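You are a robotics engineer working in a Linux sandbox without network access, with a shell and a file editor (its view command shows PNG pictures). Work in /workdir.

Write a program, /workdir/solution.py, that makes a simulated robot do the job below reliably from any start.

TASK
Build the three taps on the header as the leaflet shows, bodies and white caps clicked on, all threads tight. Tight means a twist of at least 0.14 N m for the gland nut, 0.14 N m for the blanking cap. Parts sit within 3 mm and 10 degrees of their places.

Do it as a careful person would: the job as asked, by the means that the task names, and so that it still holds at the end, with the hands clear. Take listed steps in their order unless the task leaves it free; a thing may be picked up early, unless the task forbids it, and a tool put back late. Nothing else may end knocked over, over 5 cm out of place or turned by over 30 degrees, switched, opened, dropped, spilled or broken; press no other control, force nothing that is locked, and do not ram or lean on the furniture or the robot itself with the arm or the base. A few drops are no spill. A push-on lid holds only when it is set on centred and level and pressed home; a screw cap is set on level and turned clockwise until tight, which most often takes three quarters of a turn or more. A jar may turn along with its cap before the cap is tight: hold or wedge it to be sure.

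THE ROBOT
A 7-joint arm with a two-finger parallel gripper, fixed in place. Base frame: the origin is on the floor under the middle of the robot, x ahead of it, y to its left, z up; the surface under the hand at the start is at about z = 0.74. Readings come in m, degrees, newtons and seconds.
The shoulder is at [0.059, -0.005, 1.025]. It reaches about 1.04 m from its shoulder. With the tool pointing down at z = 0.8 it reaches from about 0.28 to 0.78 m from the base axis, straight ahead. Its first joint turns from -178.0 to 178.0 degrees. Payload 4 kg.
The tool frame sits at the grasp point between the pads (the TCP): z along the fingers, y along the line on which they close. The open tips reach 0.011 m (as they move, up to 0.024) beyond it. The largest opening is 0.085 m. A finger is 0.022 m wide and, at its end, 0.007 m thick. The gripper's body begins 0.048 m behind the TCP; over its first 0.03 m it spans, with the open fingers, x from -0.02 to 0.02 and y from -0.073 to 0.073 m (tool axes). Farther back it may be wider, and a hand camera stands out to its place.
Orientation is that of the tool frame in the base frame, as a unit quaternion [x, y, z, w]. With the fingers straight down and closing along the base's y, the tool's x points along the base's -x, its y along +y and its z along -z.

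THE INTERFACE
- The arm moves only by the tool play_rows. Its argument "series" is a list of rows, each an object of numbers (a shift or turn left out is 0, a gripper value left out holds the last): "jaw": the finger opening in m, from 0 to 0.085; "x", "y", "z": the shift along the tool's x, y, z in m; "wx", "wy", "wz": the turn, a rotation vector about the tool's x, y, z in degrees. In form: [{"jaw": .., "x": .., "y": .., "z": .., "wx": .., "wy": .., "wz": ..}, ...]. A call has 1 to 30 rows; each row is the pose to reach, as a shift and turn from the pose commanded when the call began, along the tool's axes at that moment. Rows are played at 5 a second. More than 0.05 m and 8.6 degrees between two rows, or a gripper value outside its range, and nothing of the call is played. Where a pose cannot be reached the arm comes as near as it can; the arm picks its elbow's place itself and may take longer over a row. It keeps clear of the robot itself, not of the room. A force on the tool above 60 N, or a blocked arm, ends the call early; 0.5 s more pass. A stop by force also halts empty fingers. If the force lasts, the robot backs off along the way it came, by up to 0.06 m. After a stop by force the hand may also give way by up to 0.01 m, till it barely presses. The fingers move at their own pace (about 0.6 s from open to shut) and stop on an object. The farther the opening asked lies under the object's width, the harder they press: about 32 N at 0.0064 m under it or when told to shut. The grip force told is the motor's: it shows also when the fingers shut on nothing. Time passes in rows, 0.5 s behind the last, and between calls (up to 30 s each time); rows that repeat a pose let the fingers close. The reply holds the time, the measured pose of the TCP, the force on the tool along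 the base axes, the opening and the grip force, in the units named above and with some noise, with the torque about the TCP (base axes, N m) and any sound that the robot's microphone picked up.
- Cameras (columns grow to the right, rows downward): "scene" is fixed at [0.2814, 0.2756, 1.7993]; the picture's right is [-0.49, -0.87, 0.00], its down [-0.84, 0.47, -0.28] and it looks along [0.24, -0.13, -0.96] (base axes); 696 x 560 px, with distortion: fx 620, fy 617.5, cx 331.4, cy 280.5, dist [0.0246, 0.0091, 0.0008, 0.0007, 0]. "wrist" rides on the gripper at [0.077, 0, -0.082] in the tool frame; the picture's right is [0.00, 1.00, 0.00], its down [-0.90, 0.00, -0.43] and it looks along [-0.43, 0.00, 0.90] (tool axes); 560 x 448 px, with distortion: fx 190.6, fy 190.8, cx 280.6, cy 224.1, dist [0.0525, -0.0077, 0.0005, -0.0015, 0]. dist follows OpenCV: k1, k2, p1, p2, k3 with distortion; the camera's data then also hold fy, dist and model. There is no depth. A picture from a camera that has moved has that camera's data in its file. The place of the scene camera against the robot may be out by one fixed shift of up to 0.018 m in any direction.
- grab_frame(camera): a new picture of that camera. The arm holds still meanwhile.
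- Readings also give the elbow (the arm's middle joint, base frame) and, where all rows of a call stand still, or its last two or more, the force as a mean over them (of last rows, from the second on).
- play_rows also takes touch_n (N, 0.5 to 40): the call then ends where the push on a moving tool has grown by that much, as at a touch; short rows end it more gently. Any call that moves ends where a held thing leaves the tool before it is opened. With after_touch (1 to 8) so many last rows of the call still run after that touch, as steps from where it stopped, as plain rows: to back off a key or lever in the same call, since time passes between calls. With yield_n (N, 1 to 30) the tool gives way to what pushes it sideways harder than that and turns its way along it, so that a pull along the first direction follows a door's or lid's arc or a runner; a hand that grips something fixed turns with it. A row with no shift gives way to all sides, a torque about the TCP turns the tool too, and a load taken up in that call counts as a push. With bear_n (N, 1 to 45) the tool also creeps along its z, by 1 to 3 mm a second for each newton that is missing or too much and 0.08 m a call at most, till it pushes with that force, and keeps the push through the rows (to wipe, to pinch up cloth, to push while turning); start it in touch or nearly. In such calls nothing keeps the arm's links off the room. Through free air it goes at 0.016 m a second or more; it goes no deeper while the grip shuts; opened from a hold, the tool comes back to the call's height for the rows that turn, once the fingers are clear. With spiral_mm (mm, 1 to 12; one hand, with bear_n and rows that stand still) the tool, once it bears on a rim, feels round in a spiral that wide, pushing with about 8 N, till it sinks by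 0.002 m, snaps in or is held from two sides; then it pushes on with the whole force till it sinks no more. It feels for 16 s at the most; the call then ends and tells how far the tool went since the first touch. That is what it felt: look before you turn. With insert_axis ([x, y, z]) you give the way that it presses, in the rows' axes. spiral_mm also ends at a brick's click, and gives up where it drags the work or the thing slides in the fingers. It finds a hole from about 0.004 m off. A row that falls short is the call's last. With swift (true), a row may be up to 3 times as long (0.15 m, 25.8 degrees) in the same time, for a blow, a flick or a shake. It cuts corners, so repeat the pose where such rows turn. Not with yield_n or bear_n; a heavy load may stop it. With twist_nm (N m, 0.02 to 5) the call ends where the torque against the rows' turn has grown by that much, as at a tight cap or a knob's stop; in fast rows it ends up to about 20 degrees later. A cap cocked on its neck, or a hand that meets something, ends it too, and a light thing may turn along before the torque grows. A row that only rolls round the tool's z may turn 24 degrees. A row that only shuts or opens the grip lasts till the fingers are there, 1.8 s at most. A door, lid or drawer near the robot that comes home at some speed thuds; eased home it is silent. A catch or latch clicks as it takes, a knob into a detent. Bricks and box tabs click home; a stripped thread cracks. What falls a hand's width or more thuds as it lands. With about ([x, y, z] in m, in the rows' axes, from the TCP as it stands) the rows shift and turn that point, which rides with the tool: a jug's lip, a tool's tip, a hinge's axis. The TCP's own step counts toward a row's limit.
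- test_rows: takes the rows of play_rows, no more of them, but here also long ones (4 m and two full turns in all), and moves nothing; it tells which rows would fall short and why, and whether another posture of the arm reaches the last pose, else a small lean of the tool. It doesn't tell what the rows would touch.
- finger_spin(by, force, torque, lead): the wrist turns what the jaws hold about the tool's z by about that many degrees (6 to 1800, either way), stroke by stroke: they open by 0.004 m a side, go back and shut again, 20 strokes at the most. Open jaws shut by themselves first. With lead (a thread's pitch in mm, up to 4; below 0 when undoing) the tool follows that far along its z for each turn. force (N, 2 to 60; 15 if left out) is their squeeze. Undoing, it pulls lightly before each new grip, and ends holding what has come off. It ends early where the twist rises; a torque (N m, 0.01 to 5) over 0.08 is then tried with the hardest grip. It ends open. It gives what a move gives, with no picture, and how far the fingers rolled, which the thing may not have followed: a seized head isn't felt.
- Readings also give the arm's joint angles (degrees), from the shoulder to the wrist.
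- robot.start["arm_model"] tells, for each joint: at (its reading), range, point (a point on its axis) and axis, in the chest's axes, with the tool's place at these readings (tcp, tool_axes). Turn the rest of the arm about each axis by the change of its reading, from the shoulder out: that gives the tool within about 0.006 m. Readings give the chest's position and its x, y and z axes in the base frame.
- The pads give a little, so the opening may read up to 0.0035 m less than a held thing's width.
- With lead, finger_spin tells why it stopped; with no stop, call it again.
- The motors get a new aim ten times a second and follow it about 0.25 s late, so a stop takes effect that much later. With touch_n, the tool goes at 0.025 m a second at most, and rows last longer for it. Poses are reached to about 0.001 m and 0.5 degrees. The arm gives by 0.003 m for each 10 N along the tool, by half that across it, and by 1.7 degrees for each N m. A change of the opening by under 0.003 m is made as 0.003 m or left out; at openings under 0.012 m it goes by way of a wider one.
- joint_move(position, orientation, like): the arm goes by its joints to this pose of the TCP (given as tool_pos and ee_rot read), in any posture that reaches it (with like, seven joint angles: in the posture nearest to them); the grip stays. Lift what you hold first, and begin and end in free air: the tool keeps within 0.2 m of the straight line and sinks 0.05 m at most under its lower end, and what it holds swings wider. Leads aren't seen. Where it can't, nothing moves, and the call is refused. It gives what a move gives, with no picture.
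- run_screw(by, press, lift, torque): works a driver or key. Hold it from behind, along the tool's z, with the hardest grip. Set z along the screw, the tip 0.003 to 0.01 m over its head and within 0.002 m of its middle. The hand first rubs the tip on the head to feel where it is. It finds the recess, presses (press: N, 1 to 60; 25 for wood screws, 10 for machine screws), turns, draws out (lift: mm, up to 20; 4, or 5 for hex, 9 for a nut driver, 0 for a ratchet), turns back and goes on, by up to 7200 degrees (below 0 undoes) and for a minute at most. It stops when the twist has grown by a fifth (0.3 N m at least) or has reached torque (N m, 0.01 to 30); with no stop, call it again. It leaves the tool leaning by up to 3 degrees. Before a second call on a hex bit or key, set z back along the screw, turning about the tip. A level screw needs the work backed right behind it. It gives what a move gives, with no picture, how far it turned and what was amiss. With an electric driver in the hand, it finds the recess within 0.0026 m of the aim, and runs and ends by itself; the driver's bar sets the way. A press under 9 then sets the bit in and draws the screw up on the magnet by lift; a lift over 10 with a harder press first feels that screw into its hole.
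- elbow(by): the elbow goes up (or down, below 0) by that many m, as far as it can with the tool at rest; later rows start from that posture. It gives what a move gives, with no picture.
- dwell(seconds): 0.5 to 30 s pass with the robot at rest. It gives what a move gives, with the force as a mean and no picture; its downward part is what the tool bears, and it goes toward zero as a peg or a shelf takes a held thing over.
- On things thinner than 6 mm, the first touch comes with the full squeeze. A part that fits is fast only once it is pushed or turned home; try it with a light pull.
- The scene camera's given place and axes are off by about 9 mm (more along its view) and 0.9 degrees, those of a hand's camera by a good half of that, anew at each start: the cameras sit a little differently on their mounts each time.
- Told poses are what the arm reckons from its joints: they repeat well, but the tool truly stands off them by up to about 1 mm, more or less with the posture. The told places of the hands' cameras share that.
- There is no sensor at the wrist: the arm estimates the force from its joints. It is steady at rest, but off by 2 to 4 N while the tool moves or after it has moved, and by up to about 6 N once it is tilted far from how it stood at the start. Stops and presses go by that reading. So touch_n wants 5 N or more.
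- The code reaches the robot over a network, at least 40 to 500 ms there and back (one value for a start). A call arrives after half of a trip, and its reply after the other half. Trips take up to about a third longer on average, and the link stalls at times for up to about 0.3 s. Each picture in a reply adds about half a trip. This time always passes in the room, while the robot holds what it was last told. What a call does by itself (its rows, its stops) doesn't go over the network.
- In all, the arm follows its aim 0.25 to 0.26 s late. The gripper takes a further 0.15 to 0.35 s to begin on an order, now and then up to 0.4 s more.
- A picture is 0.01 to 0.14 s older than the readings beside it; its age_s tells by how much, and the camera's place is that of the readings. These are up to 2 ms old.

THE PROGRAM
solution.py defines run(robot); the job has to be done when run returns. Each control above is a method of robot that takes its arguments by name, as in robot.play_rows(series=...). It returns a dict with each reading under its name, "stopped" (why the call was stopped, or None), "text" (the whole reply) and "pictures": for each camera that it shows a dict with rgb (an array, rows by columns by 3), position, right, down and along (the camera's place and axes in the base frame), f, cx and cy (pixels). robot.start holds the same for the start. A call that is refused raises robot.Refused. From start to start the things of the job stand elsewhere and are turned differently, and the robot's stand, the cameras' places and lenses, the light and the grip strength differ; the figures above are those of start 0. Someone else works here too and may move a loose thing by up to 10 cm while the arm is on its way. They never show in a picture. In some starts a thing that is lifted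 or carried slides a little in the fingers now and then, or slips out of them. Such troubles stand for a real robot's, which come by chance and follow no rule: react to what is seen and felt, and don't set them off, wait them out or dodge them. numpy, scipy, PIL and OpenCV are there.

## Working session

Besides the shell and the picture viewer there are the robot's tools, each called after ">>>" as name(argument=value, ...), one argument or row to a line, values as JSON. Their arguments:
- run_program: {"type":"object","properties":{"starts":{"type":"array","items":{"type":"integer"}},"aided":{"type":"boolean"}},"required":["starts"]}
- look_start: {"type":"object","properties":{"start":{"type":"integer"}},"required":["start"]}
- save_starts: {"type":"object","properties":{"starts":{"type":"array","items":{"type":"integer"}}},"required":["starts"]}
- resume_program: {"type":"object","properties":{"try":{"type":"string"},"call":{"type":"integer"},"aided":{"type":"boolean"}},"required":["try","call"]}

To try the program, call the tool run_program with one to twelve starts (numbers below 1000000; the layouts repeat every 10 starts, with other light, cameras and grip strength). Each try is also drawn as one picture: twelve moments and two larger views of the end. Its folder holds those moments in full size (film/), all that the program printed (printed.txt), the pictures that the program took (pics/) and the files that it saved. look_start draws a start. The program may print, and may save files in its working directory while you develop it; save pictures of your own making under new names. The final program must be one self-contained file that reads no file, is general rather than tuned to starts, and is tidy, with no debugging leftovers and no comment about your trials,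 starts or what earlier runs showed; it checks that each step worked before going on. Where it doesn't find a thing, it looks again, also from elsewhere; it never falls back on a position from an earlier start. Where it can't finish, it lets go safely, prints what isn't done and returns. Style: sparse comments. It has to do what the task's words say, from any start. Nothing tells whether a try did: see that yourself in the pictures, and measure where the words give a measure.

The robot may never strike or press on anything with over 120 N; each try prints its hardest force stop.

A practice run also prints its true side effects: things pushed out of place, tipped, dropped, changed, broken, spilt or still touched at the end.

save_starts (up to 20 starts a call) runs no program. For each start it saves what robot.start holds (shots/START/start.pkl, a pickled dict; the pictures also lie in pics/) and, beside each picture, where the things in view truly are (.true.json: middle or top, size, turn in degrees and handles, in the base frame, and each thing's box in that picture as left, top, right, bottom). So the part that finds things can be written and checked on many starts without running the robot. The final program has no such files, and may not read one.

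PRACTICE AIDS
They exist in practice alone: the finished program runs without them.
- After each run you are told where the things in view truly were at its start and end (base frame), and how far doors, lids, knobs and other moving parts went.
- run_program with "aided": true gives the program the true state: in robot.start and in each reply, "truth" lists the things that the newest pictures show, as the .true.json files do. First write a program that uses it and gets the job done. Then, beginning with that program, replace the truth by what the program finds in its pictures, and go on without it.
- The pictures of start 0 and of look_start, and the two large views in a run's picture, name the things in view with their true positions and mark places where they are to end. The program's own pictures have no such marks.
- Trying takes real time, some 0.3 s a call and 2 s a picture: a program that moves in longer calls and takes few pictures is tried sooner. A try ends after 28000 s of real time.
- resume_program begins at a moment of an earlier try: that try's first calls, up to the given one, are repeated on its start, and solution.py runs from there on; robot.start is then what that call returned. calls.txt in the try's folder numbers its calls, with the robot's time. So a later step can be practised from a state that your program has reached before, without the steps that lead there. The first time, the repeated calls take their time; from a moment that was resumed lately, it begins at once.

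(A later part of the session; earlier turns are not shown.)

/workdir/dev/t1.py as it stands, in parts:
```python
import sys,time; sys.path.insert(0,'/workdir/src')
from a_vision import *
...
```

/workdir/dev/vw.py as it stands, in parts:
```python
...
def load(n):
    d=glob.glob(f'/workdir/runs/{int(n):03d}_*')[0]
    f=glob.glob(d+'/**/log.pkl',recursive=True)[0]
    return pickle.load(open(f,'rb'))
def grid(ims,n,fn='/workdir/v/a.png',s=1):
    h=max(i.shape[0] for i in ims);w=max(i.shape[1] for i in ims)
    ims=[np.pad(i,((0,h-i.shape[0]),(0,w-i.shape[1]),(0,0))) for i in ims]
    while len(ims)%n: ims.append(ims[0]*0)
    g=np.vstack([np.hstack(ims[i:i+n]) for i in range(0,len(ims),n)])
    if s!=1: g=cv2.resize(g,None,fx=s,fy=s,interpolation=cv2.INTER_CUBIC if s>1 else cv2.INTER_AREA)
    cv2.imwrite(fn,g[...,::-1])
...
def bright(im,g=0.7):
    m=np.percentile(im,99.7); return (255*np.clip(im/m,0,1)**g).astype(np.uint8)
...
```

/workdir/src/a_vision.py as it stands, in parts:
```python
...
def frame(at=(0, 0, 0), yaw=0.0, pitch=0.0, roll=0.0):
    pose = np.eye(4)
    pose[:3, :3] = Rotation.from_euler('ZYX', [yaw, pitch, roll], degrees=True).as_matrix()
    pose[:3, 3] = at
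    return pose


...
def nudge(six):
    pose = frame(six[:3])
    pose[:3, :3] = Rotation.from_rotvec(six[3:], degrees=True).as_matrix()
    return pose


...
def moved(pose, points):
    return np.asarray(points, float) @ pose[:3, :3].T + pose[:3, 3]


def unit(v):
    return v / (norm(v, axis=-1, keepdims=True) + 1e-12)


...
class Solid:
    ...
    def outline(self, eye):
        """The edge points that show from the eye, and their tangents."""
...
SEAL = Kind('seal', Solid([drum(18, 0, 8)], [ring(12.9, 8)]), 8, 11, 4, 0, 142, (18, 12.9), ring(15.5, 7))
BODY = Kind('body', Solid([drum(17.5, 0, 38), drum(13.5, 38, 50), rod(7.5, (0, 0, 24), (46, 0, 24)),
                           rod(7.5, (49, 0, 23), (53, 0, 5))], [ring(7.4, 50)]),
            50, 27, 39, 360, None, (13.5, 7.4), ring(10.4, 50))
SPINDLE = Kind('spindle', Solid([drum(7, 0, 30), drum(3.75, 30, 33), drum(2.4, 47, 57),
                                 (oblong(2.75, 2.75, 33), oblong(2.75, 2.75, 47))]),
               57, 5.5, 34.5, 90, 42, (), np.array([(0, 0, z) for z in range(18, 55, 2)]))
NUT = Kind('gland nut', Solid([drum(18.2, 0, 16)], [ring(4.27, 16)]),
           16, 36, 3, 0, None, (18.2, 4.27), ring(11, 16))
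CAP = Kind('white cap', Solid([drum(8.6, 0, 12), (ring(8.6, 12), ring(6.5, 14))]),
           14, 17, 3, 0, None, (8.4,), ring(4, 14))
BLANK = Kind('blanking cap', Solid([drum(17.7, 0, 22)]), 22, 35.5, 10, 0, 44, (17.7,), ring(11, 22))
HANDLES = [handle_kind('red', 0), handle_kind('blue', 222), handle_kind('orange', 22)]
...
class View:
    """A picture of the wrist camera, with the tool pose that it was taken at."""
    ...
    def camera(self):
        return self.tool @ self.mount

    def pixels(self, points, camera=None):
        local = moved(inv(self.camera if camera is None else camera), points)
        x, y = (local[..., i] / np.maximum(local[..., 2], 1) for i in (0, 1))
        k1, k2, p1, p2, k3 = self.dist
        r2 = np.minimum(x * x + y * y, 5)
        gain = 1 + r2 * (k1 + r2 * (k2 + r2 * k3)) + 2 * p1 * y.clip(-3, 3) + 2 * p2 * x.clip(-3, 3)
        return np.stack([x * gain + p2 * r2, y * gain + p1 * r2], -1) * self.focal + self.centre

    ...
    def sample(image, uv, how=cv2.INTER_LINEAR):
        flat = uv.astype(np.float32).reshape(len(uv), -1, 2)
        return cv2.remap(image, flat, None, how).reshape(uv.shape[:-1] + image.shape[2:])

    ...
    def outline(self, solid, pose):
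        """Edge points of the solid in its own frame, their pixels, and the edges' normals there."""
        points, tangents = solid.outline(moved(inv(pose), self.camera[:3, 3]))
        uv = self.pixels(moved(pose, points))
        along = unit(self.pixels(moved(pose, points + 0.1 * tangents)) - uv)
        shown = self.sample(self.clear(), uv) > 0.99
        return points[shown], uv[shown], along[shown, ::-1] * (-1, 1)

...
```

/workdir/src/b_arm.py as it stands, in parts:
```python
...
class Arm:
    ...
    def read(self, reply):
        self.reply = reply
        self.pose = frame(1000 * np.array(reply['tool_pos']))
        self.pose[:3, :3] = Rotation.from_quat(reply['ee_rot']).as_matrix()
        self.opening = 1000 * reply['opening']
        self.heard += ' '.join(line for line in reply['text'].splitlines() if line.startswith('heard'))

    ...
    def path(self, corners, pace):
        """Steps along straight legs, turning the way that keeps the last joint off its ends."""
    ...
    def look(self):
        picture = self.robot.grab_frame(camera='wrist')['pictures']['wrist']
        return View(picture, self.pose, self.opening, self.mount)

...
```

```bash
cd /workdir; grep -v '^$' runs/013*/printed.txt | cut -c1-230
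```

```text
  calibrated header [589.9   2.6 809.7   0.   -0.  -90. ] mount [-1.41, 0.29, 10.94, -0.44, -0.03, -0.04] sup 0.70 spread [0.18, 0.18, 0.27]
  stock bod0.59(720,354) bod0.54(621,252) bod0.53(737,51) sea0.79(525,253) sea0.77(525,333) sea0.76(525,173) bla0.79(715,213) red0.56(680,-397) blu0.44(580,-323) ora0.50(609,-400) spi0.37(520,-309) spi0.28(520,-229) spi0.22(522,-3
  step =========== seal on the HOT outlet t=56 #34
  sight #36 0.85[524.6 252.5 743.5] 0.85[524.6 252.5 743.5]
  plan cost 0.1 psi -30 lean -0 w 11 crowd 0.0
  pick #40 0.67 [524.7 252.6 743.3   0.    0.    0. ] TRUE[525. 252. 748.] y-90.0 t0
  gripped t=94 #45 p=[518.6 242.2 771.7] psi=-30 F=[ 0.5 -2.2  1.3] Mz=-0.07 op=9.5 gf=15.5 
  hover #48 psi -45 dH [0.46, -0.02, 0.02] 0.66 dG [-0.5  0.2  0.1  0.   0.   0. ] 0.43 mid [589.7  79.  828. ] TRUE[590.  79. 829.] y-103.0 t2
  touch t=106 #53 p=[581.3  69.1 835.6] psi=-45 F=[ 1.  -2.4  2.3] Mz=-0.06 op=9.5 gf=16.2  short=1.69 off [0.  0.2]
  placed #57 [ 0.3 -0. ] 0.11 TRUE[590.  78. 807.] y-100.0 t13
  step =========== seal on the COLD outlet t=110 #57
  sight #59 0.00[524.7 252.6 743.3]
  stock bod0.60(721,354) bod0.55(621,252) bod0.55(737,51) sea0.77(525,332) sea0.77(525,173) bla0.79(715,213) red0.57(680,-397) blu0.46(581,-323) ora0.51(610,-400) spi0.30(520,-229) spi0.24(523,-387) spi0.21(521,-309) gla0.75(790,-
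  sight #74 0.83[524.6 332.4 743.3] 0.83[524.6 332.4 743.2]
  plan cost 0.0 psi 80 lean -0 w 11 crowd 0.0
  pick #78 0.70 [524.5 332.3 744.    0.   -0.    0. ] TRUE[525. 332. 748.] y-90.0 t0
  gripped t=168 #83 p=[536.8 330.7 771.6] psi=80 F=[ 0.1 -2.3  1.1] Mz=-0.07 op=10.5 gf=18.4 
  hover #86 psi 50 dH [-0.32, -0.09, 0.01] 0.51 dG [-0.3  0.2 -0.   0.   0.   0. ] 0.61 mid [589.4   2.2 828.2] TRUE[590.   2. 829.] y-120.0 t1
  touch t=182 #91 p=[599.8  -5.4 834.2] psi=50 F=[-0.1 -1.7  2.2] Mz=-0.06 op=10.1 gf=18.2  short=0.16 off [ 0.1 -0. ]
  placed #95 [-1.2  0. ] 0.51 TRUE[590.   3. 790.] y-108.0 t0
  step =========== seal on the RINSE outlet t=186 #95
  sight #97 0.00[524.5 332.3 744. ]
  stock bod0.60(721,354) bod0.54(620,252) bod0.53(737,51) sea0.76(525,173) bla0.78(715,213) red0.56(680,-397) blu0.45(580,-323) ora0.52(609,-400) spi0.31(520,-229) spi0.30(520,-309) spi0.15(522,-387) gla0.75(790,-254) gla0.62(734,
  sight #111 0.83[524.6 172.6 743.5] 0.83[524.6 172.6 743.3]
  plan cost 0.0 psi 70 lean -0 w 11 crowd 0.0
  pick #115 0.70 [524.5 172.6 743.6   0.    0.    0. ] TRUE[525. 172. 748.] y-90.0 t0
  gripped t=245 #120 p=[535.8 168.  771.2] psi=70 F=[ 1.3 -2.1  1.7] Mz=0.0 op=9.1 gf=14.2 
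  hover #123 psi 40 dH [-0.53, 0.02, 0.03] 0.56 dG [-0.5  0.3  0.1  0.   0.1  0. ] 0.58 mid [589.9 -73.7 827.7] TRUE[590. -74. 829.] y-119.0 t1
  touch t=255 #126 p=[598.5 -82.6 835. ] psi=40 F=[ 1.1 -2.2  0.9] Mz=0.0 op=9.1 gf=13.8  short=1.11 off [ 0.1 -0.2]
  placed #130 [-0.3 -0. ] 0.46 TRUE[591. -74. 790.] y-124.0 t0
  step =========== body on the HOT outlet t=259 #130
  sight #132 0.09[719.1 351.9 743.9] 0.32[678.7 322.2 735. ] 0.19[693.1 329.7 735.7]
  stock bod0.60(678,322) bod0.55(621,252) bod0.54(737,51) bla0.80(715,213) red0.56(680,-397) blu0.45(581,-323) ora0.52(610,-400) spi0.31(521,-309) spi0.26(521,-228) spi0.18(521,-388) gla0.75(790,-254) gla0.62(727,-86) gla0.61(734,
  sight #147 0.64[678.1 321.6 742.1] 0.64[678.2 321.6 741.9] 0.05[656.  329.9 742.4]
  plan cost 0.2 psi 75 lean 0 w 27 crowd 0.0
  pick #151 0.56 [ 677.7  321.6  743.1    0.     0.  -144.8] TRUE[661. 309. 769.] y-55.0 t0
  gripped t=315 #156 p=[677.7 321.3 806.1] psi=75 F=[ 0.4 -1.4 -0.8] Mz=0.05 op=25.9 gf=18.2 
  hover #159 psi 40 dH [-0.09, -0.09, -0.02] 0.36 dG [ 0.6  0.  -0.2  0.  -0.1 -0.4] 0.57 mid [590.5  78.9 849.2] TRUE[570.  79. 850.] y-90.0 t0
  touch t=330 #164 p=[589.4  78.8 857.9] psi=40 F=[ 0.4 -0.7  0.7] Mz=-0.03 op=25.9 gf=18.0  short=-0.33 off [0.1 0. ]
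  click t=333 #165 p=[590.6  78.9 857. ] psi=40 F=[-1.8 -0.9 15.6] Mz=-0.05 op=25.9 gf=14.1  short=0.27
    # 166 ['heard: snap']
  click t=337 #167 p=[589.8  78.6 855.7] psi=40 F=[-1.2  0.4  0.9] Mz=-0.09 op=25.9 gf=14.0 heard: snap short=-1.03
  placed #171 [0.6 3.5] 0.49 TRUE[569.  77. 819.] y-87.0 t0
  step =========== body on the COLD outlet t=341 #171
  sight #173 0.06[677.5 320.5 745. ] 0.17[653.6 330.4 741.3] 0.04[715.1 334.5 741.9]
  stock bod0.56(737,51) bod0.55(621,252) bla0.79(715,213) red0.57(680,-397) blu0.45(581,-323) ora0.52(610,-400) spi0.33(521,-309) spi0.32(520,-229) spi0.21(522,-387) gla0.76(790,-254) gla0.63(727,-85) gla0.61(734,-147) whi0.80(754
  sight #187 0.50[736.9  51.  737.5] 0.50[736.9  51.  737.6] 0.18[724.1  22.4 739.5]
  plan cost 0.1 psi 46 lean -0 w 27 crowd 0.0
  pick #191 0.48 [736.5  51.  738.9  -0.    0.  125.2] 
  gripped t=396 #196 p=[736.3  50.5 801.8] psi=45 F=[ 0.9 -0.8  2. ] Mz=-0.06 op=26.2 gf=19.2 
  hover #199 psi 100 dH [0.7, 0.1, -0.02] 0.43 dG [ 0.4  0.1 -0.1  0.   0.1  4.6] 0.49 mid [589.2   3.3 848.8] 
  touch t=411 #204 p=[589.7   1.9 857.4] psi=95 F=[ 0.5 -1.3  1.2] Mz=-0.01 op=26.2 gf=18.2  short=-0.66 off [-0.2 -0. ]
  click t=414 #205 p=[590.6   2.  856.8] psi=95 F=[-2.9 -1.1 16.2] Mz=-0.01 op=26.2 gf=18.9  short=0.24
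    # 206 ['heard: snap']
  click t=418 #207 p=[589.9   1.9 856. ] psi=95 F=[-0.1 -4.8  0.8] Mz=0.08 op=26.2 gf=18.4 heard: snap short=-0.56
  placed #211 [-0.5 -1. ] 0.51 
  step =========== body on the RINSE outlet t=422 #211
  sight #213 0.07[736.1  49.9 739.7] 0.14[742.6  13.9 741.5] 0.08[706.9  21.9 742.4]
  stock bod0.56(621,252) bla0.79(715,213) red0.57(680,-397) blu0.45(580,-323) ora0.52(609,-400) spi0.33(520,-309) spi0.31(520,-229) spi0.20(522,-388) gla0.77(790,-254) gla0.64(727,-85) gla0.63(734,-147) whi0.79(754,-402) whi0.79(7
  sight #227 0.51[620.7 251.3 743. ] 0.63[620.9 251.3 742. ] 0.09[628.2 282.6 740.1]
  plan cost 0.0 psi -26 lean 0 w 27 crowd 0.0
  pick #231 0.51 [ 620.8  251.4  743.2    0.     0.  -155. ] TRUE[601. 246. 769.] y-75.0 t0
  gripped t=475 #235 p=[620.3 251.2 805.8] psi=-25 F=[-0.2 -1.1 -0.9] Mz=0.08 op=25.9 gf=17.5 
  hover #238 psi -50 dH [-0.32, 0.27, 0.1] 0.37 dG [-0.5  0.2 -0.2  0.2  0.4  0.1] 0.58 mid [589.8 -73.2 849.2] TRUE[569. -70. 850.] y-100.0 t0
  touch t=491 #243 p=[590.6 -73.5 857.2] psi=-50 F=[ 0.3 -0.1  1.6] Mz=0.08 op=25.9 gf=18.1  short=-0.99 off [ 0.3 -0.1]
  click t=494 #244 p=[591.  -73.8 856.6] psi=-50 F=[-2.5  1.3 16.9] Mz=0.08 op=25.9 gf=18.0  short=-0.09
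    # 245 ['heard: snap']
  click t=498 #246 p=[590.3 -73.5 855.8] psi=-50 F=[ 0.2 -1.1  0.5] Mz=0.18 op=25.9 gf=17.6 heard: snap short=-0.89
  placed #250 [-0.5  2.7] 0.51 TRUE[570. -70. 819.] y-101.0 t0
  step =========== spindle on the HOT outlet t=502 #250
  sight #252 0.41[ 519.3 -309.4  742.6] 0.13[ 523.6 -309.2  741.4]
  plan cost 0.2 psi -107 lean -0 w 5.5 crowd 0.0
  pick #256 0.38 [ 520.  -309.9  743.9   -0.    -0.    74.6] TRUE[ 520. -310.  772.] y-90.0 t0
  gripped t=518 #261 p=[ 519.7 -310.3  802.7] psi=-106 F=[ 0.7 -1.3  0.5] Mz=0.01 op=5.6 gf=22.4 
  hover #264 psi -90 dH [0.16, -0.04, -0.05] 0.51 dG [-0.5 -0.1 -0.  -0.   0.1  0. ] 0.47 mid [590.6  78.4 887.5] TRUE[591.  78. 888.] y-91.0 t1
  touch t=535 #269 p=[590.5  78.  873.1] psi=-90 F=[ 0.4 -0.3  0.8] Mz=0.04 op=5.6 gf=22.6  short=0.67 off [ 0.4 -0.1]
  placed #273 [-0.8  1.5] 0.25 TRUE[590.  78. 843.] y-91.0 t0
  step =========== spindle on the COLD outlet t=540 #273
  sight #275 0.00[ 520.  -309.9  743.9]
  stock bla0.79(715,212) red0.57(679,-397) blu0.46(580,-323) ora0.52(609,-400) spi0.31(520,-229) spi0.20(521,-388) gla0.77(790,-254) gla0.64(734,-147) gla0.63(727,-86) whi0.79(754,-402) whi0.79(741,-341) whi0.78(659,-243)
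  sight #289 0.38[ 519.2 -229.   743.6] 0.06[ 523.  -229.5  742.5]
  plan cost 0.1 psi -75 lean 0 w 5.5 crowd 0.0
  pick #293 0.29 [ 519.6 -228.7  741.7   -0.    -0.    12.7] TRUE[ 520. -230.  772.] y-90.0 t0
  gripped t=592 #298 p=[ 519.5 -228.7  801.3] psi=-77 F=[ 1.1 -1.6  1.9] Mz=0.05 op=5.6 gf=22.2 
  hover #301 psi -90 dH [-0.16, -0.05, -0.12] 0.41 dG [-0.4  0.  -0.   0.   0.1  0. ] 0.45 mid [590.9   2.6 886. ] TRUE[591.   1. 888.] y-89.0 t0
  touch t=609 #306 p=[590.3   3.  871.5] psi=-90 F=[ 0.1 -1.2  1.8] Mz=0.08 op=5.6 gf=23.1  short=-0.93 off [0.3 0.6]
  placed #310 [-1.5  2.6] 0.29 TRUE[590.   2. 843.] y-89.0 t0
  step =========== spindle on the RINSE outlet t=613 #310
  sight #312 0.00[ 519.6 -228.7  741.7]
  stock bla0.79(715,213) red0.57(679,-397) blu0.46(580,-323) ora0.52(609,-400) spi0.21(521,-388) gla0.76(790,-254) gla0.64(727,-85) gla0.61(734,-147) whi0.79(754,-402) whi0.79(741,-341) whi0.78(659,-243)
  sight #327 0.29[ 520.2 -388.   738.2] 0.36[ 520.2 -388.5  742.3]
  plan cost 0.2 psi -58 lean 0 w 5.5 crowd 0.0
  pick #331 0.27 [ 519.3 -388.9  740.2   -0.    -0.    29.8] TRUE[ 520. -390.  772.] y-90.0 t0
  gripped t=666 #335 p=[ 518.8 -388.1  798.8] psi=-60 F=[ 1.2 -0.3  1.5] Mz=-0.05 op=8.0 gf=23.8 
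spindle on the RINSE outlet: the fingers missed the spindle
  trouble t=666 #335 p=[ 518.8 -388.1  798.8] psi=-60 F=[ 1.2 -0.3  1.5] Mz=-0.05 op=8.0 gf=23.8 heard: snap
  sight #340 0.42[ 519.2 -389.3  740.2] 0.41[ 519.1 -390.1  742.2]
  plan cost 0.1 psi -84 lean 0 w 5.5 crowd 0.0
  pick #344 0.37 [ 519.8 -388.9  741.3   -0.    -0.     7.9] TRUE[ 520. -390.  772.] y-90.0 t0
  gripped t=686 #349 p=[ 519.8 -389.5  801.4] psi=-82 F=[ 1.7 -2.7  2.5] Mz=-0.04 op=5.6 gf=22.6 
  hover #352 psi -90 dH [0.25, 0.06, 0.07] 0.39 dG [-0.3 -0.  -0.   0.   0.1  0. ] 0.41 mid [590.8 -73.2 886.6] TRUE[591. -74. 888.] y-90.0 t0
  touch t=702 #357 p=[590.2 -73.3 871.7] psi=-90 F=[1.5 0.1 1.5] Mz=0.02 op=5.6 gf=22.4  short=-0.72 off [0.  0.4]
  placed #361 [-1.1 -0.1] 0.26 TRUE[590. -74. 843.] y-90.0 t0
  step =========== gland nut on the HOT outlet t=707 #361
  sight #363 0.86[ 790.5 -254.1  743.5] 0.86[ 790.5 -254.1  743.2] 0.15[ 801.2 -219.3  742.4]
  plan cost 2.0 psi 0 lean 15 w 36 crowd 0.1
  pick #369 0.69 [ 790.4 -254.4  743.7   -0.     0.    -0. ] 
  gripped t=728 #374 p=[ 786.9 -253.8  771.9] psi=0 F=[ 1.  -1.6 -0.4] Mz=-0.01 op=36.7 gf=24.1 
  hover #377 psi 30 dH [0.09, -0.16, -0.08] 0.29 dG [ 0.2 -0.1 -0.1 -0.  -0.   0. ] 0.57 mid [589.3  77.7 892.5] 
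  touch t=745 #382 p=[587.1  76.7 867.2] psi=30 F=[ 3.  -0.1  1.5] Mz=0.15 op=36.7 gf=23.5  short=0.33 off [0.3 0.1]
  pre t=757 #389 p=[589.8  78.5 864.7] psi=121 F=[ 1.4 -1.3 -0.2] Mz=0.0 op=36.7 gf=20.5 
  stroke t=764 #391 p=[589.8  78.7 863.2] psi=-112 F=[ 0.4 -1.9  0. ] Mz=0.06 op=36.7 gf=20.3 
  pre t=781 #399 p=[589.8  78.5 862.3] psi=121 F=[ 0.9 -0.9  0.4] Mz=0.03 op=35.3 gf=14.0 
  stroke t=789 #401 p=[589.9  78.2 861. ] psi=-112 F=[ 1.9 -0.2 -0.2] Mz=-0.06 op=35.3 gf=14.1 
  pre t=807 #409 p=[589.3  79.4 862.2] psi=121 F=[1.5 0.  1.9] Mz=0.03 op=36.7 gf=21.1 
  stroke t=814 #411 p=[589.6  77.9 860.7] psi=-112 F=[ 2.5 -4.1 -0.9] Mz=-0.02 op=36.7 gf=21.0 
  pre t=831 #419 p=[590.   78.3 861.3] psi=121 F=[ 0.3 -2.2  1.1] Mz=0.04 op=36.7 gf=20.8 
  stroke t=838 #421 p=[590.1  78.7 859.9] psi=-112 F=[1.1 1.7 0. ] Mz=0.01 op=36.7 gf=20.8 
  pre t=855 #429 p=[590.   78.7 859. ] psi=121 F=[ 1.9 -1.4 -0.4] Mz=0.03 op=35.3 gf=13.9 
  stroke t=860 #431 p=[590.   78.7 858.4] psi=7 F=[ 1.8 -0.7  0. ] Mz=-0.07 op=35.3 gf=14.6 
  placed #435 [0.4 0. ] 0.54 
  step =========== gland nut on the COLD outlet t=864 #435
  sight #437 0.03[ 790.1 -254.4  743.6] 0.22[ 766.6 -246.7  741.1] 0.12[ 795.  -239.3  741.9]
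  stock bla0.80(715,213) red0.57(679,-397) blu0.46(580,-323) ora0.52(609,-400) gla0.63(727,-85) gla0.63(734,-147) whi0.80(754,-402) whi0.79(741,-341) whi0.79(659,-243)
  sight #451 0.62[726.9 -85.5 739.4] 0.62[726.9 -85.5 739.5] 0.13[700.4 -52.4 741.8]
  plan cost 0.9 psi 40 lean -0 w 36 crowd 0.6
  pick #455 0.70 [727.  -85.7 739.5   0.   -0.    0. ] TRUE[727. -86. 748.] y134.0 t0
  gripped t=914 #459 p=[727.7 -86.  765.9] psi=40 F=[ 1.9 -1.7 -0.9] Mz=0.03 op=35.7 gf=19.0 
  hover #462 psi 55 dH [-0.46, -0.14, -0.02] 0.34 dG [-0.4  0.1  0.  -0.   0.2 -0. ] 0.51 mid [589.9   2.2 893. ] TRUE[590.   2. 894.] y148.0 t0
  touch t=928 #466 p=[590.    2.6 864.8] psi=55 F=[-1.4 -1.4  8.9] Mz=-0.04 op=35.7 gf=18.6  short=0.12 off [-0.1 -0.4]
  pre t=939 #473 p=[589.9   2.9 864.4] psi=113 F=[1.1 0.1 0.7] Mz=0.07 op=36.4 gf=18.6 
  stroke t=947 #475 p=[589.7   2.4 863.2] psi=-120 F=[ 2.2 -3.2 -0.5] Mz=-0.05 op=36.4 gf=18.3 
  pre t=964 #483 p=[589.7   3.  863.9] psi=113 F=[ 1.3 -1.5  0.5] Mz=0.04 op=36.7 gf=23.4 
  stroke t=972 #485 p=[590.    2.4 862.3] psi=-120 F=[ 1.9 -4.4  0.2] Mz=-0.02 op=36.7 gf=23.4 
  pre t=986 #491 p=[589.6   3.  861.6] psi=113 F=[ 0.5 -2.   1.8] Mz=0.0 op=36.0 gf=14.2 
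  stroke t=995 #493 p=[590.1   2.9 860.7] psi=-120 F=[ 5.  -1.6  0.7] Mz=-0.01 op=35.3 gf=12.6 
  pre t=1009 #499 p=[589.8   3.  860.8] psi=113 F=[ 1.7 -1.   0.4] Mz=-0.02 op=36.7 gf=18.1 
  stroke t=1017 #501 p=[589.9   2.2 859.5] psi=-120 F=[ 1.6 -1.5  0.5] Mz=0.04 op=36.7 gf=18.3 
  pre t=1034 #509 p=[589.9   3.1 860.2] psi=113 F=[-0.1 -1.3  0.1] Mz=-0.04 op=36.7 gf=21.4 
  stroke t=1039 #511 p=[591.3   2.7 859.5] psi=3 F=[ 2.3 -2.2  1.2] Mz=-0.18 op=36.4 gf=20.8 
  placed #515 [ 0.6 -0. ] 0.53 TRUE[590.   2. 841.] y156.0 t0
  step =========== gland nut on the RINSE outlet t=1044 #515
  sight #517 0.00[727.  -85.7 739.5] 0.29[ 706.7 -100.2  740.6] 0.27[708.6 -81.4 742.9]
  stock bla0.79(715,212) red0.56(680,-397) blu0.45(581,-323) ora0.52(610,-400) gla0.63(734,-147) whi0.79(754,-402) whi0.78(741,-341) whi0.78(659,-243)
  sight #531 0.61[ 733.6 -146.7  739.7] 0.61[ 733.6 -146.7  739.9] 0.23[ 708.7 -117.6  739.2]
  plan cost 0.6 psi 0 lean -0 w 36 crowd 0.4
  pick #535 0.64 [ 733.7 -146.9  739.1   -0.    -0.     0. ] TRUE[ 734. -147.  748.] y83.0 t0
  gripped t=1093 #540 p=[ 733.8 -146.7  764.7] psi=-0 F=[ 1.  -1.4  1.6] Mz=-0.02 op=36.0 gf=23.1 
  hover #543 psi -0 dH [0.14, 0.15, 0.12] 0.47 dG [-0.7  0.   0.2  0.  -0.  -0. ] 0.59 mid [588.7 -73.3 891.8] TRUE[590. -74. 893.] y83.0 t0
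  touch t=1107 #546 p=[590.2 -73.4 864.2] psi=-0 F=[ 0.8 -0.8  0.8] Mz=0.09 op=36.0 gf=22.5  short=-0.29 off [-0.5 -0. ]
  pre t=1119 #553 p=[589.8 -73.6 863.8] psi=105 F=[ 1.8 -1.1  0.8] Mz=0.04 op=36.4 gf=18.7 
  stroke t=1126 #555 p=[590.1 -73.2 862.5] psi=-128 F=[ 1.4 -0.5  1. ] Mz=-0.01 op=36.4 gf=18.4 
  pre t=1143 #563 p=[589.7 -72.9 863.9] psi=105 F=[ 1.1 -1.5  0.3] Mz=0.03 op=35.7 gf=14.0 
  stroke t=1151 #565 p=[589.9 -73.3 863. ] psi=-128 F=[ 0.7 -5.3  2.4] Mz=-0.01 op=35.3 gf=13.4 
  pre t=1164 #571 p=[589.8 -73.3 861.9] psi=105 F=[ 0.6 -1.2  0.2] Mz=-0.03 op=36.7 gf=21.0 
  stroke t=1175 #573 p=[590.3 -73.5 860.4] psi=-128 F=[ 0.4 -1.8  0.5] Mz=0.11 op=36.7 gf=20.4 
  pre t=1190 #579 p=[590.  -73.5 860.8] psi=105 F=[ 0.7 -1.   0.9] Mz=0.15 op=36.7 gf=19.0 
  stroke t=1198 #581 p=[590.4 -73.3 859.3] psi=-128 F=[ 1.8 -2.9  0.6] Mz=0.04 op=36.4 gf=18.0 
  pre t=1215 #589 p=[590.2 -73.5 859.9] psi=105 F=[ 1.5 -0.7  0.9] Mz=0.1 op=35.3 gf=13.8 
  stroke t=1220 #591 p=[589.8 -73.3 859.3] psi=-8 F=[ 0.8 -1.   1.2] Mz=0.04 op=35.7 gf=14.3 
  placed #595 [ 0.4 -0. ] 0.57 TRUE[590. -74. 841.] y84.0 t0
  step =========== red handle on the HOT outlet t=1224 #595
  sight #597 0.73[ 679.3 -397.3  744.4] 0.73[ 679.2 -397.3  743.3]
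  plan cost 6.0 psi -16 lean 25 w 50 crowd 0.9
  pick #603 0.68 [ 679.3 -397.4  744.3   -0.    -0.    74.2] TRUE[ 679. -398.  751.] y-106.0 t0
  gripped t=1243 #607 p=[ 675.3 -395.7  771.3] psi=-16 F=[ 1.6 -0.4  1.2] Mz=0.11 op=50.0 gf=21.2 
  hover #611 psi -0 dH [0.47, -0.16, -0.02] 0.44 dG [-0.2  0.1  0.1  0.   0.   0.2] 0.55 mid [590.2  79.5 890.1] TRUE[590.  79. 890.] y-90.0 t0
  touch t=1258 #614 p=[585.9  77.9 876.4] psi=0 F=[ 1.4 -1.7  1.3] Mz=0.13 op=50.0 gf=20.9  short=1.07 off [ 0.6 -0.3]
  placed #618 [-1.7  0.1] 0.45 TRUE[590.  78. 856.] y-90.0 t0
  step =========== blue handle on the COLD outlet t=1262 #618
  sight #620 0.75[ 580.3 -323.4  741.7] 0.75[ 580.3 -323.4  741.4]
  plan cost 4.3 psi -86 lean -0 w 17 crowd 4.0
  pick #624 0.62 [ 580.1 -323.4  744.2    0.     0.    93.9] TRUE[ 580. -324.  751.] y-86.0 t0
  gripped t=1281 #629 p=[ 580.4 -322.5  771. ] psi=-86 F=[ 1.  -2.8  0.4] Mz=0.12 op=17.1 gf=15.1 
  hover #632 psi -90 dH [-0.2, 0.11, -0.1] 0.37 dG [ 0.4 -0.1 -0.  -0.  -0.1 -0. ] 0.63 mid [590.6   2.4 891.9] TRUE[591.   2. 893.] y-90.0 t0
  touch t=1297 #637 p=[589.8   2.8 876.1] psi=-90 F=[ 0.5 -0.8  1.4] Mz=0.11 op=17.1 gf=15.5  short=0.11 off [-0.2  0. ]
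  placed #641 [-0.5  0.5] 0.59 TRUE[590.   2. 856.] y-90.0 t0
  step =========== orange handle on the RINSE outlet t=1301 #641
  sight #643 0.75[ 608.9 -400.1  744.4] 0.75[ 609.  -400.2  744. ]
  plan cost 0.2 psi -65 lean 0 w 17 crowd 0.0
  pick #647 0.56 [ 609.1 -400.3  743.2    0.    -0.   115.4] TRUE[ 609. -401.  751.] y115.0 t0
  gripped t=1318 #650 p=[ 609.  -400.2  770.1] psi=-65 F=[ 1.9 -0.7  0.6] Mz=0.08 op=17.1 gf=23.8 
  hover #653 psi -90 dH [-0.59, 0.53, -0.01] 0.41 dG [-0.6 -0.1  0.2 -0.   0.3 -0.2] 0.65 mid [590.1 -72.  891.6] TRUE[590. -73. 892.] y90.0 t0
  touch t=1334 #658 p=[590.2 -72.8 875.5] psi=-90 F=[ 1.9 -0.4  1.6] Mz=0.11 op=17.1 gf=23.9  short=-0.20 off [-0.2  0.6]
  placed #662 [ 0.2 -0. ] 0.59 TRUE[590. -74. 856.] y90.0 t0
  step =========== white cap on the HOT outlet t=1338 #662
  sight #664 0.89[ 754.2 -401.9  743.1] 0.89[ 754.2 -401.9  742.6] 0.00[ 747.  -369.4  742. ]
  plan cost 2.2 psi -40 lean 20 w 17 crowd 0.0
  pick #670 0.74 [ 754.1 -402.3  743.4   -0.    -0.    -0. ] TRUE[ 754. -403.  751.] y-78.0 t0
  gripped t=1358 #675 p=[ 750.1 -399.5  773.7] psi=-40 F=[ 0.3 -1.6  1.1] Mz=0.07 op=16.8 gf=18.5 
  hover #679 psi 5 dH [0.79, -0.7, 0.03] 0.49 dG [ 0.1  0.  -0.   0.   0.  -0. ] 0.44 mid [592.5  78.9 892.2] TRUE[593.  79. 893.] y-33.0 t0
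  touch t=1374 #684 p=[585.6  78.3 894. ] psi=5 F=[ 1.  -2.6  1.2] Mz=0.13 op=16.8 gf=18.0  short=-0.26 off [0.8 0.5]
  click t=1377 #685 p=[586.7  78.2 892.6] psi=5 F=[-1.3 -2.1 13.8] Mz=0.12 op=16.8 gf=18.4  short=0.34
    # 686 ['heard: snap']
white cap on the HOT outlet: the arm fell short of its aim
  trouble t=1381 #687 p=[587.4  78.2 889.1] psi=6 F=[-4.2 -1.6 23. ] Mz=0.21 op=16.4 gf=17.7 heard: snap
Stopped: the arm fell short of its aim
    # 688 ['heard: pop']
```

```bash
cd /workdir/dev; cat > lg.py <<'EOF'
import sys,time,glob,pickle; sys.path.insert(0,'/workdir/src')
from c_job import *
from vw import grid,bright
np.set_printoptions(precision=1,suppress=True,linewidth=200)
def six(T): return np.r_[T[:3, 3], Rotation.from_matrix(T[:3, :3]).as_rotvec(degrees=True)]
KINDS={k.name:k for k in [SEAL,BODY,SPINDLE,NUT,CAP,BLANK]+HANDLES}
def P(o):
    T=frame(1000*np.array(o['tool_pos'])); T[:3,:3]=Rotation.from_quat(o['ee_rot']).as_matrix(); return T
class Run:
    def __init__(s,n,st='*'):
        s.dir=glob.glob(f'/workdir/runs/{int(n):03d}_start{st}')[0]
        s.log,s.notes=pickle.load(open(glob.glob(s.dir+'/**/log.pkl',recursive=True)[0],'rb'))
        c=[d for w,i,d in s.notes if w=='calibrated']
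        s.mount=c[0]['mount'] if c else frame((77, 0, -82), pitch=-25.475) @ frame(yaw=90); s.header=c[0]['header'] if c else None
        s.pics=[i+1 for i,l in enumerate(s.log) if l[0]=='grab_frame']
    def view(s,n):
        pic=dict(s.log[n-1][2]['pictures']['wrist']); pic['rgb']=cv2.imdecode(pic['rgb'],1)
        o=[l[2] for l in s.log[:n] if l[2].get('tool_pos') is not None][-1]
        v=View(pic,P(o),o['opening']*1000,s.mount); v.truth=s.log[n-1][2].get('truth'); v.n=n; return v
    def last(s,n,k): return [s.view(i) for i in [i for i in s.pics if i<=n][-k:]]
    def get(s,what,kind=''): return [(i,d) for w,i,d in s.notes if w==what and kind in d.get('kind','')]
def face(v,at,half,n=300,draw=(),txt='',g=.6,pts=None):
    at=np.array(at,float); c=v.camera[:3,3]; d=unit(at-c); r=unit(-v.camera[:3,0]+d*(v.camera[:3,0]@d)); dn=np.cross(d,r)
    q=(np.arange(n)-(n-1)/2)/n*2*half
    uv=v.pixels(at+q[None,:,None]*r+q[:,None,None]*dn); im=bright(np.clip(v.sample(v.rgb,uv,cv2.INTER_CUBIC),0,999),g).copy()
    def dots(X,col):
        X=X-c; X=X*(((at-c)@d)/(X@d))[:,None]+c-at
        for u in np.c_[X@r,X@dn]/(2*half)*n+(n-1)/2: cv2.circle(im,tuple(int(a) for a in np.clip(u*16,-1e6,1e6)),6,col,-1,cv2.LINE_AA,4)
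    for (so,po),col in zip(draw,[(255,0,255),(0,255,255),(255,255,0)]): dots(moved(po,v.outline(so,po)[0]),col)
    if pts is not None: dots(pts,(255,0,0))
    cv2.putText(im,f'{v.n} {txt}',(3,12),0,.42,(0,255,0)); return im
EOF
python - <<'EOF'
from lg import *
r=Run(13); aim=P(r.log[0][2])
for i,(n,k,o) in enumerate(r.log[:420],1):
    if n=='play_rows':
        w=k['series'][-1]; x=np.array([w[a] for a in ('x','y','z','wx','wy','wz')]); x[:3]*=1000; aim=aim@nudge(x)
    if n=='dwell': aim=P(o)
    if n!='grab_frame' and (365<i<412): print(i,o['clock'],len(k.get('series',[])),[a for a in k if a!='series'],x if n!='dwell' else '','err',(P(o)-aim)[:3,3],six(P(o)@inv(aim))[3:],(o['stopped'] or '')[:150])
EOF
```

```text
366 715.6 4 [] [67.3 -1.  18.1  0.1  0.1  0.1] err [-0.2 -0.2 -0.8] [ 0.1 -0.1 -0.1] 
367 718.1 9 ['touch_n'] [-10.7   0.9  40.8   0.1   0.2   0.1] err [ 0.2 -0.  -1.3] [-0.   0.1  0. ] 
368 719.5 3 [] [ 0. -0.  0.  0. -0. -0.] err [ 0.3 -0.5 -0.9] [-0. -0.  0.] 
370 721.3 3 [] [-1.5 -0.1  3.5  0.1  0.1  0.1] err [-0.3 -0.4 -0.7] [ 0.3 -0.1 -0.2] 
371 722.6 3 [] [ 0.5  0.1  0.4 -0.2 -0.1 -0.3] err [ 0.3  0.1 -0.6] [ 0.6 -0.   0.1] 
372 724.0 3 [] [-0.6  0.5 -0.1 -0.4  0.1  0.2] err [-0.1 -0.2 -0.9] [ 0.4 -0.1 -0.2] 
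373 725.9 6 ['touch_n'] [-4.  -0.4 16.2  0.3 -0.1 -0.2] err [-0.6  0.5 -1.2] [ 0.2 -0.1  0. ] 
374 727.9 2 [] [ 0.  0.  0.  0.  0. -0.] err [-0.2  0.5 -0.8] [ 0.2 -0.1  0. ] 
375 729.7 5 [] [  5.2   0.  -19.3   0.    0.   -0. ] err [-0.   0.4 -0.6] [ 0.2 -0.1  0. ] 
376 734.3 19 [] [-161.8 -331.2 -168.6    7.8   -0.   -29. ] err [-0.3 -1.2  0.9] [ 0.2  0.1 -0.2] 
378 736.4 4 [] [-1.9 -0.2 10.7  0.   0.3  0.1] err [-0.2 -0.8  0.9] [ 0.2 -0.1 -0.1] 
379 737.7 3 [] [-0.2  0.3 -0.1  0.1 -0.2  0.1] err [-0.  -0.5  0.8] [ 0.1 -0.4  0. ] 
380 739.1 3 [] [-0.3  0.2 -0.1  0.1 -0.2  0.1] err [ 0.1 -0.2  0.6] [ 0.5 -0.   0. ] 
381 743.6 20 ['touch_n'] [-10.5   0.5  38.4  -0.5   0.1  -0.1] err [0.4 0.3 6. ] [0.4 0.2 0.1] stopped in row 19: the force on the tool changed by as much as was asked; the commanded pose now lies on the row's line, as far along as the tool got
382 744.9 0 ['seconds']  err [0. 0. 0.] [-0. -0.  0.] 
383 746.4 2 [] [-0.  0.  0.  0. -0. -0.] err [ 0.1 -0.7 -0.1] [-0. -0.  0.] 
384 750.3 16 [] [  2.6   0.    3.3  12.6 -11.  -97.8] err [ 0.  -0.7 -0.5] [-0.  -0.1 -0.1] 
385 751.7 3 [] [ 0.5  0.4 -0.5  0.   0.1 -0.1] err [ 0.3 -0.3  0.2] [-0.1 -0.2 -0.2] 
386 753.0 3 [] [-0.1 -0.5  0.7  0.   0.1 -0.1] err [-0.5 -0.7 -0.1] [-0.1 -0.3 -0.3] 
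387 754.3 3 [] [-0.1  0.9 -0.3  0.   0.1 -0.1] err [-0.4 -0.2 -0.3] [-0.2 -0.4 -0.4] 
388 755.9 2 [] [ 0.  0. -0. -0. -0. -0.] err [-0.7 -0.6  0. ] [-0.2 -0.4  0.1] 
389 756.8 1 [] [ 0.  -0.   0.  -0.  -0.   7.5] err [-0.7 -0.6 -0. ] [-0.2 -0.4  0.1] 
390 761.6 20 ['twist_nm'] [  0.   -0.    0.8   0.    0.  150. ] err [-0.7 -0.4 -0.2] [-0.3 -0.1 -0.3] 
391 764.5 11 ['twist_nm'] [-0.   0.   0.5  0.   0.  82.5] err [-0.7 -0.4 -0.2] [ 0.  -0.2 -0.3] 
392 766.0 2 [] [-0.  0.  0. -0. -0. -0.] err [-0.7 -0.4 -0.2] [ 0.  -0.2 -0.3] 
393 770.8 20 [] [   0.3   -0.1   -0.1   -0.    -0.2 -145.5] err [-0.3 -0.4  0. ] [-0.4 -0.1  0.2] 
394 774.5 15 [] [ -0.1   0.1  -0.1  -0.   -0.  -94.6] err [-0.3 -0.4 -0.3] [-0.1 -0.5  0.1] 
395 775.8 3 [] [ 0.2  0.  -0.1  0.1 -0.   0.5] err [-0.2 -0.6 -0.5] [-0.2 -0.1  0.1] 
396 777.2 3 [] [ 0.2  0.  -0.2 -0.4 -0.2 -0. ] err [-0.  -0.8  0.7] [-0.  -0.1 -0. ] 
397 778.5 3 [] [ 0.3  0.1  1.2  0.1 -0.  -0.1] err [-0.1 -0.2  0.7] [ 0.1 -0.2 -0. ] 
398 780.0 2 [] [-0.  0.  0.  0. -0.  0.] err [-0.2 -0.7 -0.2] [-0.  -0.1 -0.1] 
399 781.0 1 [] [ 0.   0.   0.  -0.  -0.   7.5] err [-0.2 -0.7 -0.3] [-0.  -0.1 -0. ] 
400 786.5 20 ['twist_nm'] [  0.   -0.    0.8  -0.    0.  150. ] err [ 0.1 -0.9 -0.4] [ 0.  -0.2  0.1] 
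401 789.4 11 ['twist_nm'] [ 0.   0.   0.5 -0.   0.  82.5] err [-0.1 -1.  -0.3] [-0.  -0.1 -0. ] 
402 791.7 2 [] [ 0.  0.  0. -0. -0. -0.] err [-0.2 -0.2 -0.3] [-0.  -0.1 -0. ] 
403 796.5 20 [] [   0.3   -0.2   -0.    -0.2    0.  -145.5] err [-0.1 -0.7  0.7] [-0.2 -0.4 -0.1] 
404 800.2 15 [] [ -0.1   0.2  -0.   -0.    0.  -94.5] err [-0.8 -0.6  0.2] [-0.1 -0.3 -0.2] 
405 801.6 3 [] [-0.1  0.8 -0.4 -0.   0.3 -0.2] err [-0.5 -1.  -0.1] [ 0.  -0.5 -0.1] 
406 802.9 3 [] [ 0.5 -0.  -0.3  0.3  0.   0.1] err [-0.1 -1.1 -0.3] [ 0.1 -0.2  0.1] 
407 804.2 3 [] [ 0.4 -0.2 -0.2 -0.3 -0.3  0.1] err [-0.9 -0.1 -0.2] [-0.3 -0.4 -0.2] 
408 805.8 2 [] [-0.  0.  0. -0. -0.  0.] err [-1.  -0.2 -0.1] [-0.4 -0.2 -0.2] 
409 806.7 1 [] [ 0.   0.   0.  -0.   0.   7.5] err [-0.8 -0.1 -0.1] [-0.4 -0.2 -0.2] 
410 811.5 20 ['twist_nm'] [ -0.    0.    0.8   0.    0.  150. ] err [ 0.5 -1.4 -0.3] [-0.1 -0.6 -0.2] 
411 814.4 11 ['twist_nm'] [ 0.   0.   0.5 -0.   0.  82.5] err [-0.5 -1.6 -0.3] [-0.3 -0.5 -0.3] 
```

```bash
cd /workdir/dev; python - <<'EOF'
from lg import *
r=Run(13); ims=[]
for name,z,h in (('body',30,70),('spindle',30,35)):
    k=KINDS[name]
    for (i,d),(j,e) in zip(r.get('pick',name),r.get('hover',name)):
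        for v in r.last(i,2): ims.append(face(v,moved(d['pose'],(0,0,z)),h,draw=[(k.solid,d['pose'])]))
        ims.append(face(r.view(j),moved(e['pose'],(0,0,z)),h,draw=[(k.solid,e['pose'])]))
grid(ims,6)
EOF
```

```text
(no output)
```

View /workdir/v/a.png

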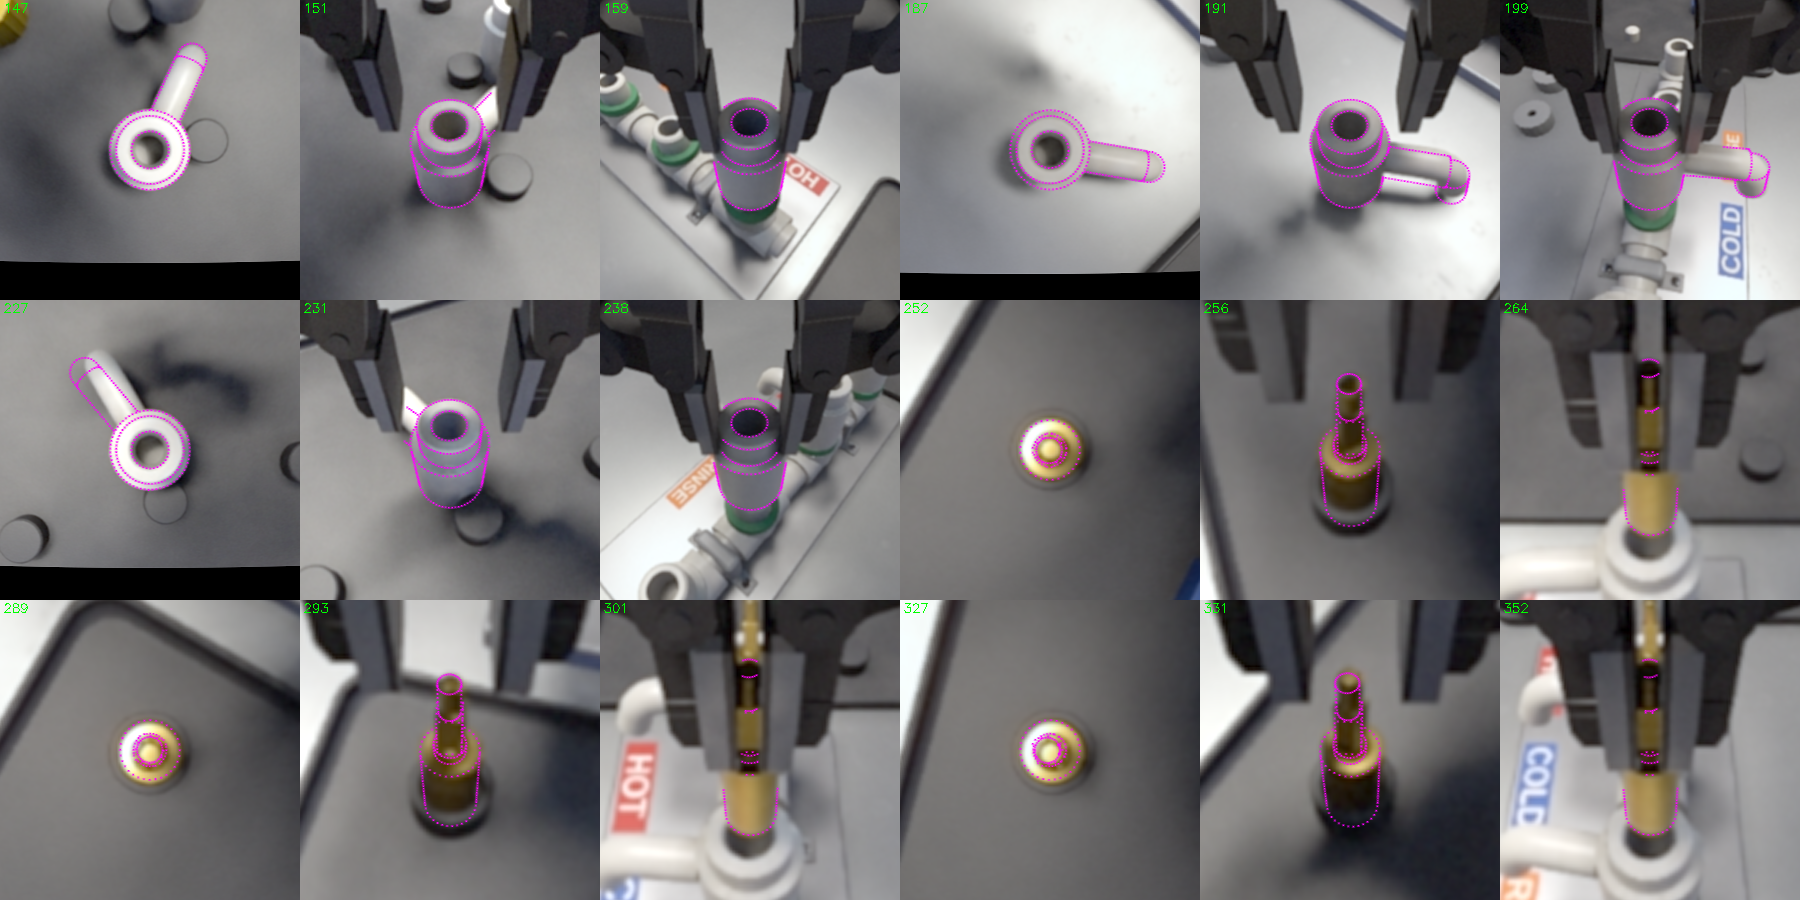

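```bash
cd /workdir/dev; python - <<'EOF'
from lg import *
r=Run(13); ims=[]
for i,d in r.get('plan')[1:]:
    v=r.last(i,1)[0]; o=d['obstacles']; ims.append(face(v,d['pose'][:3,3]+(0,0,10),70,pts=o[o[:,2]==753],txt=d['kind']))
for i in (57,95,130):
    v=r.view(i); ims.append(face(v,moved(v.tool,(0,0,50)),40))
grid(ims,7,s=.85)
EOF
```

```text
(no output)
```

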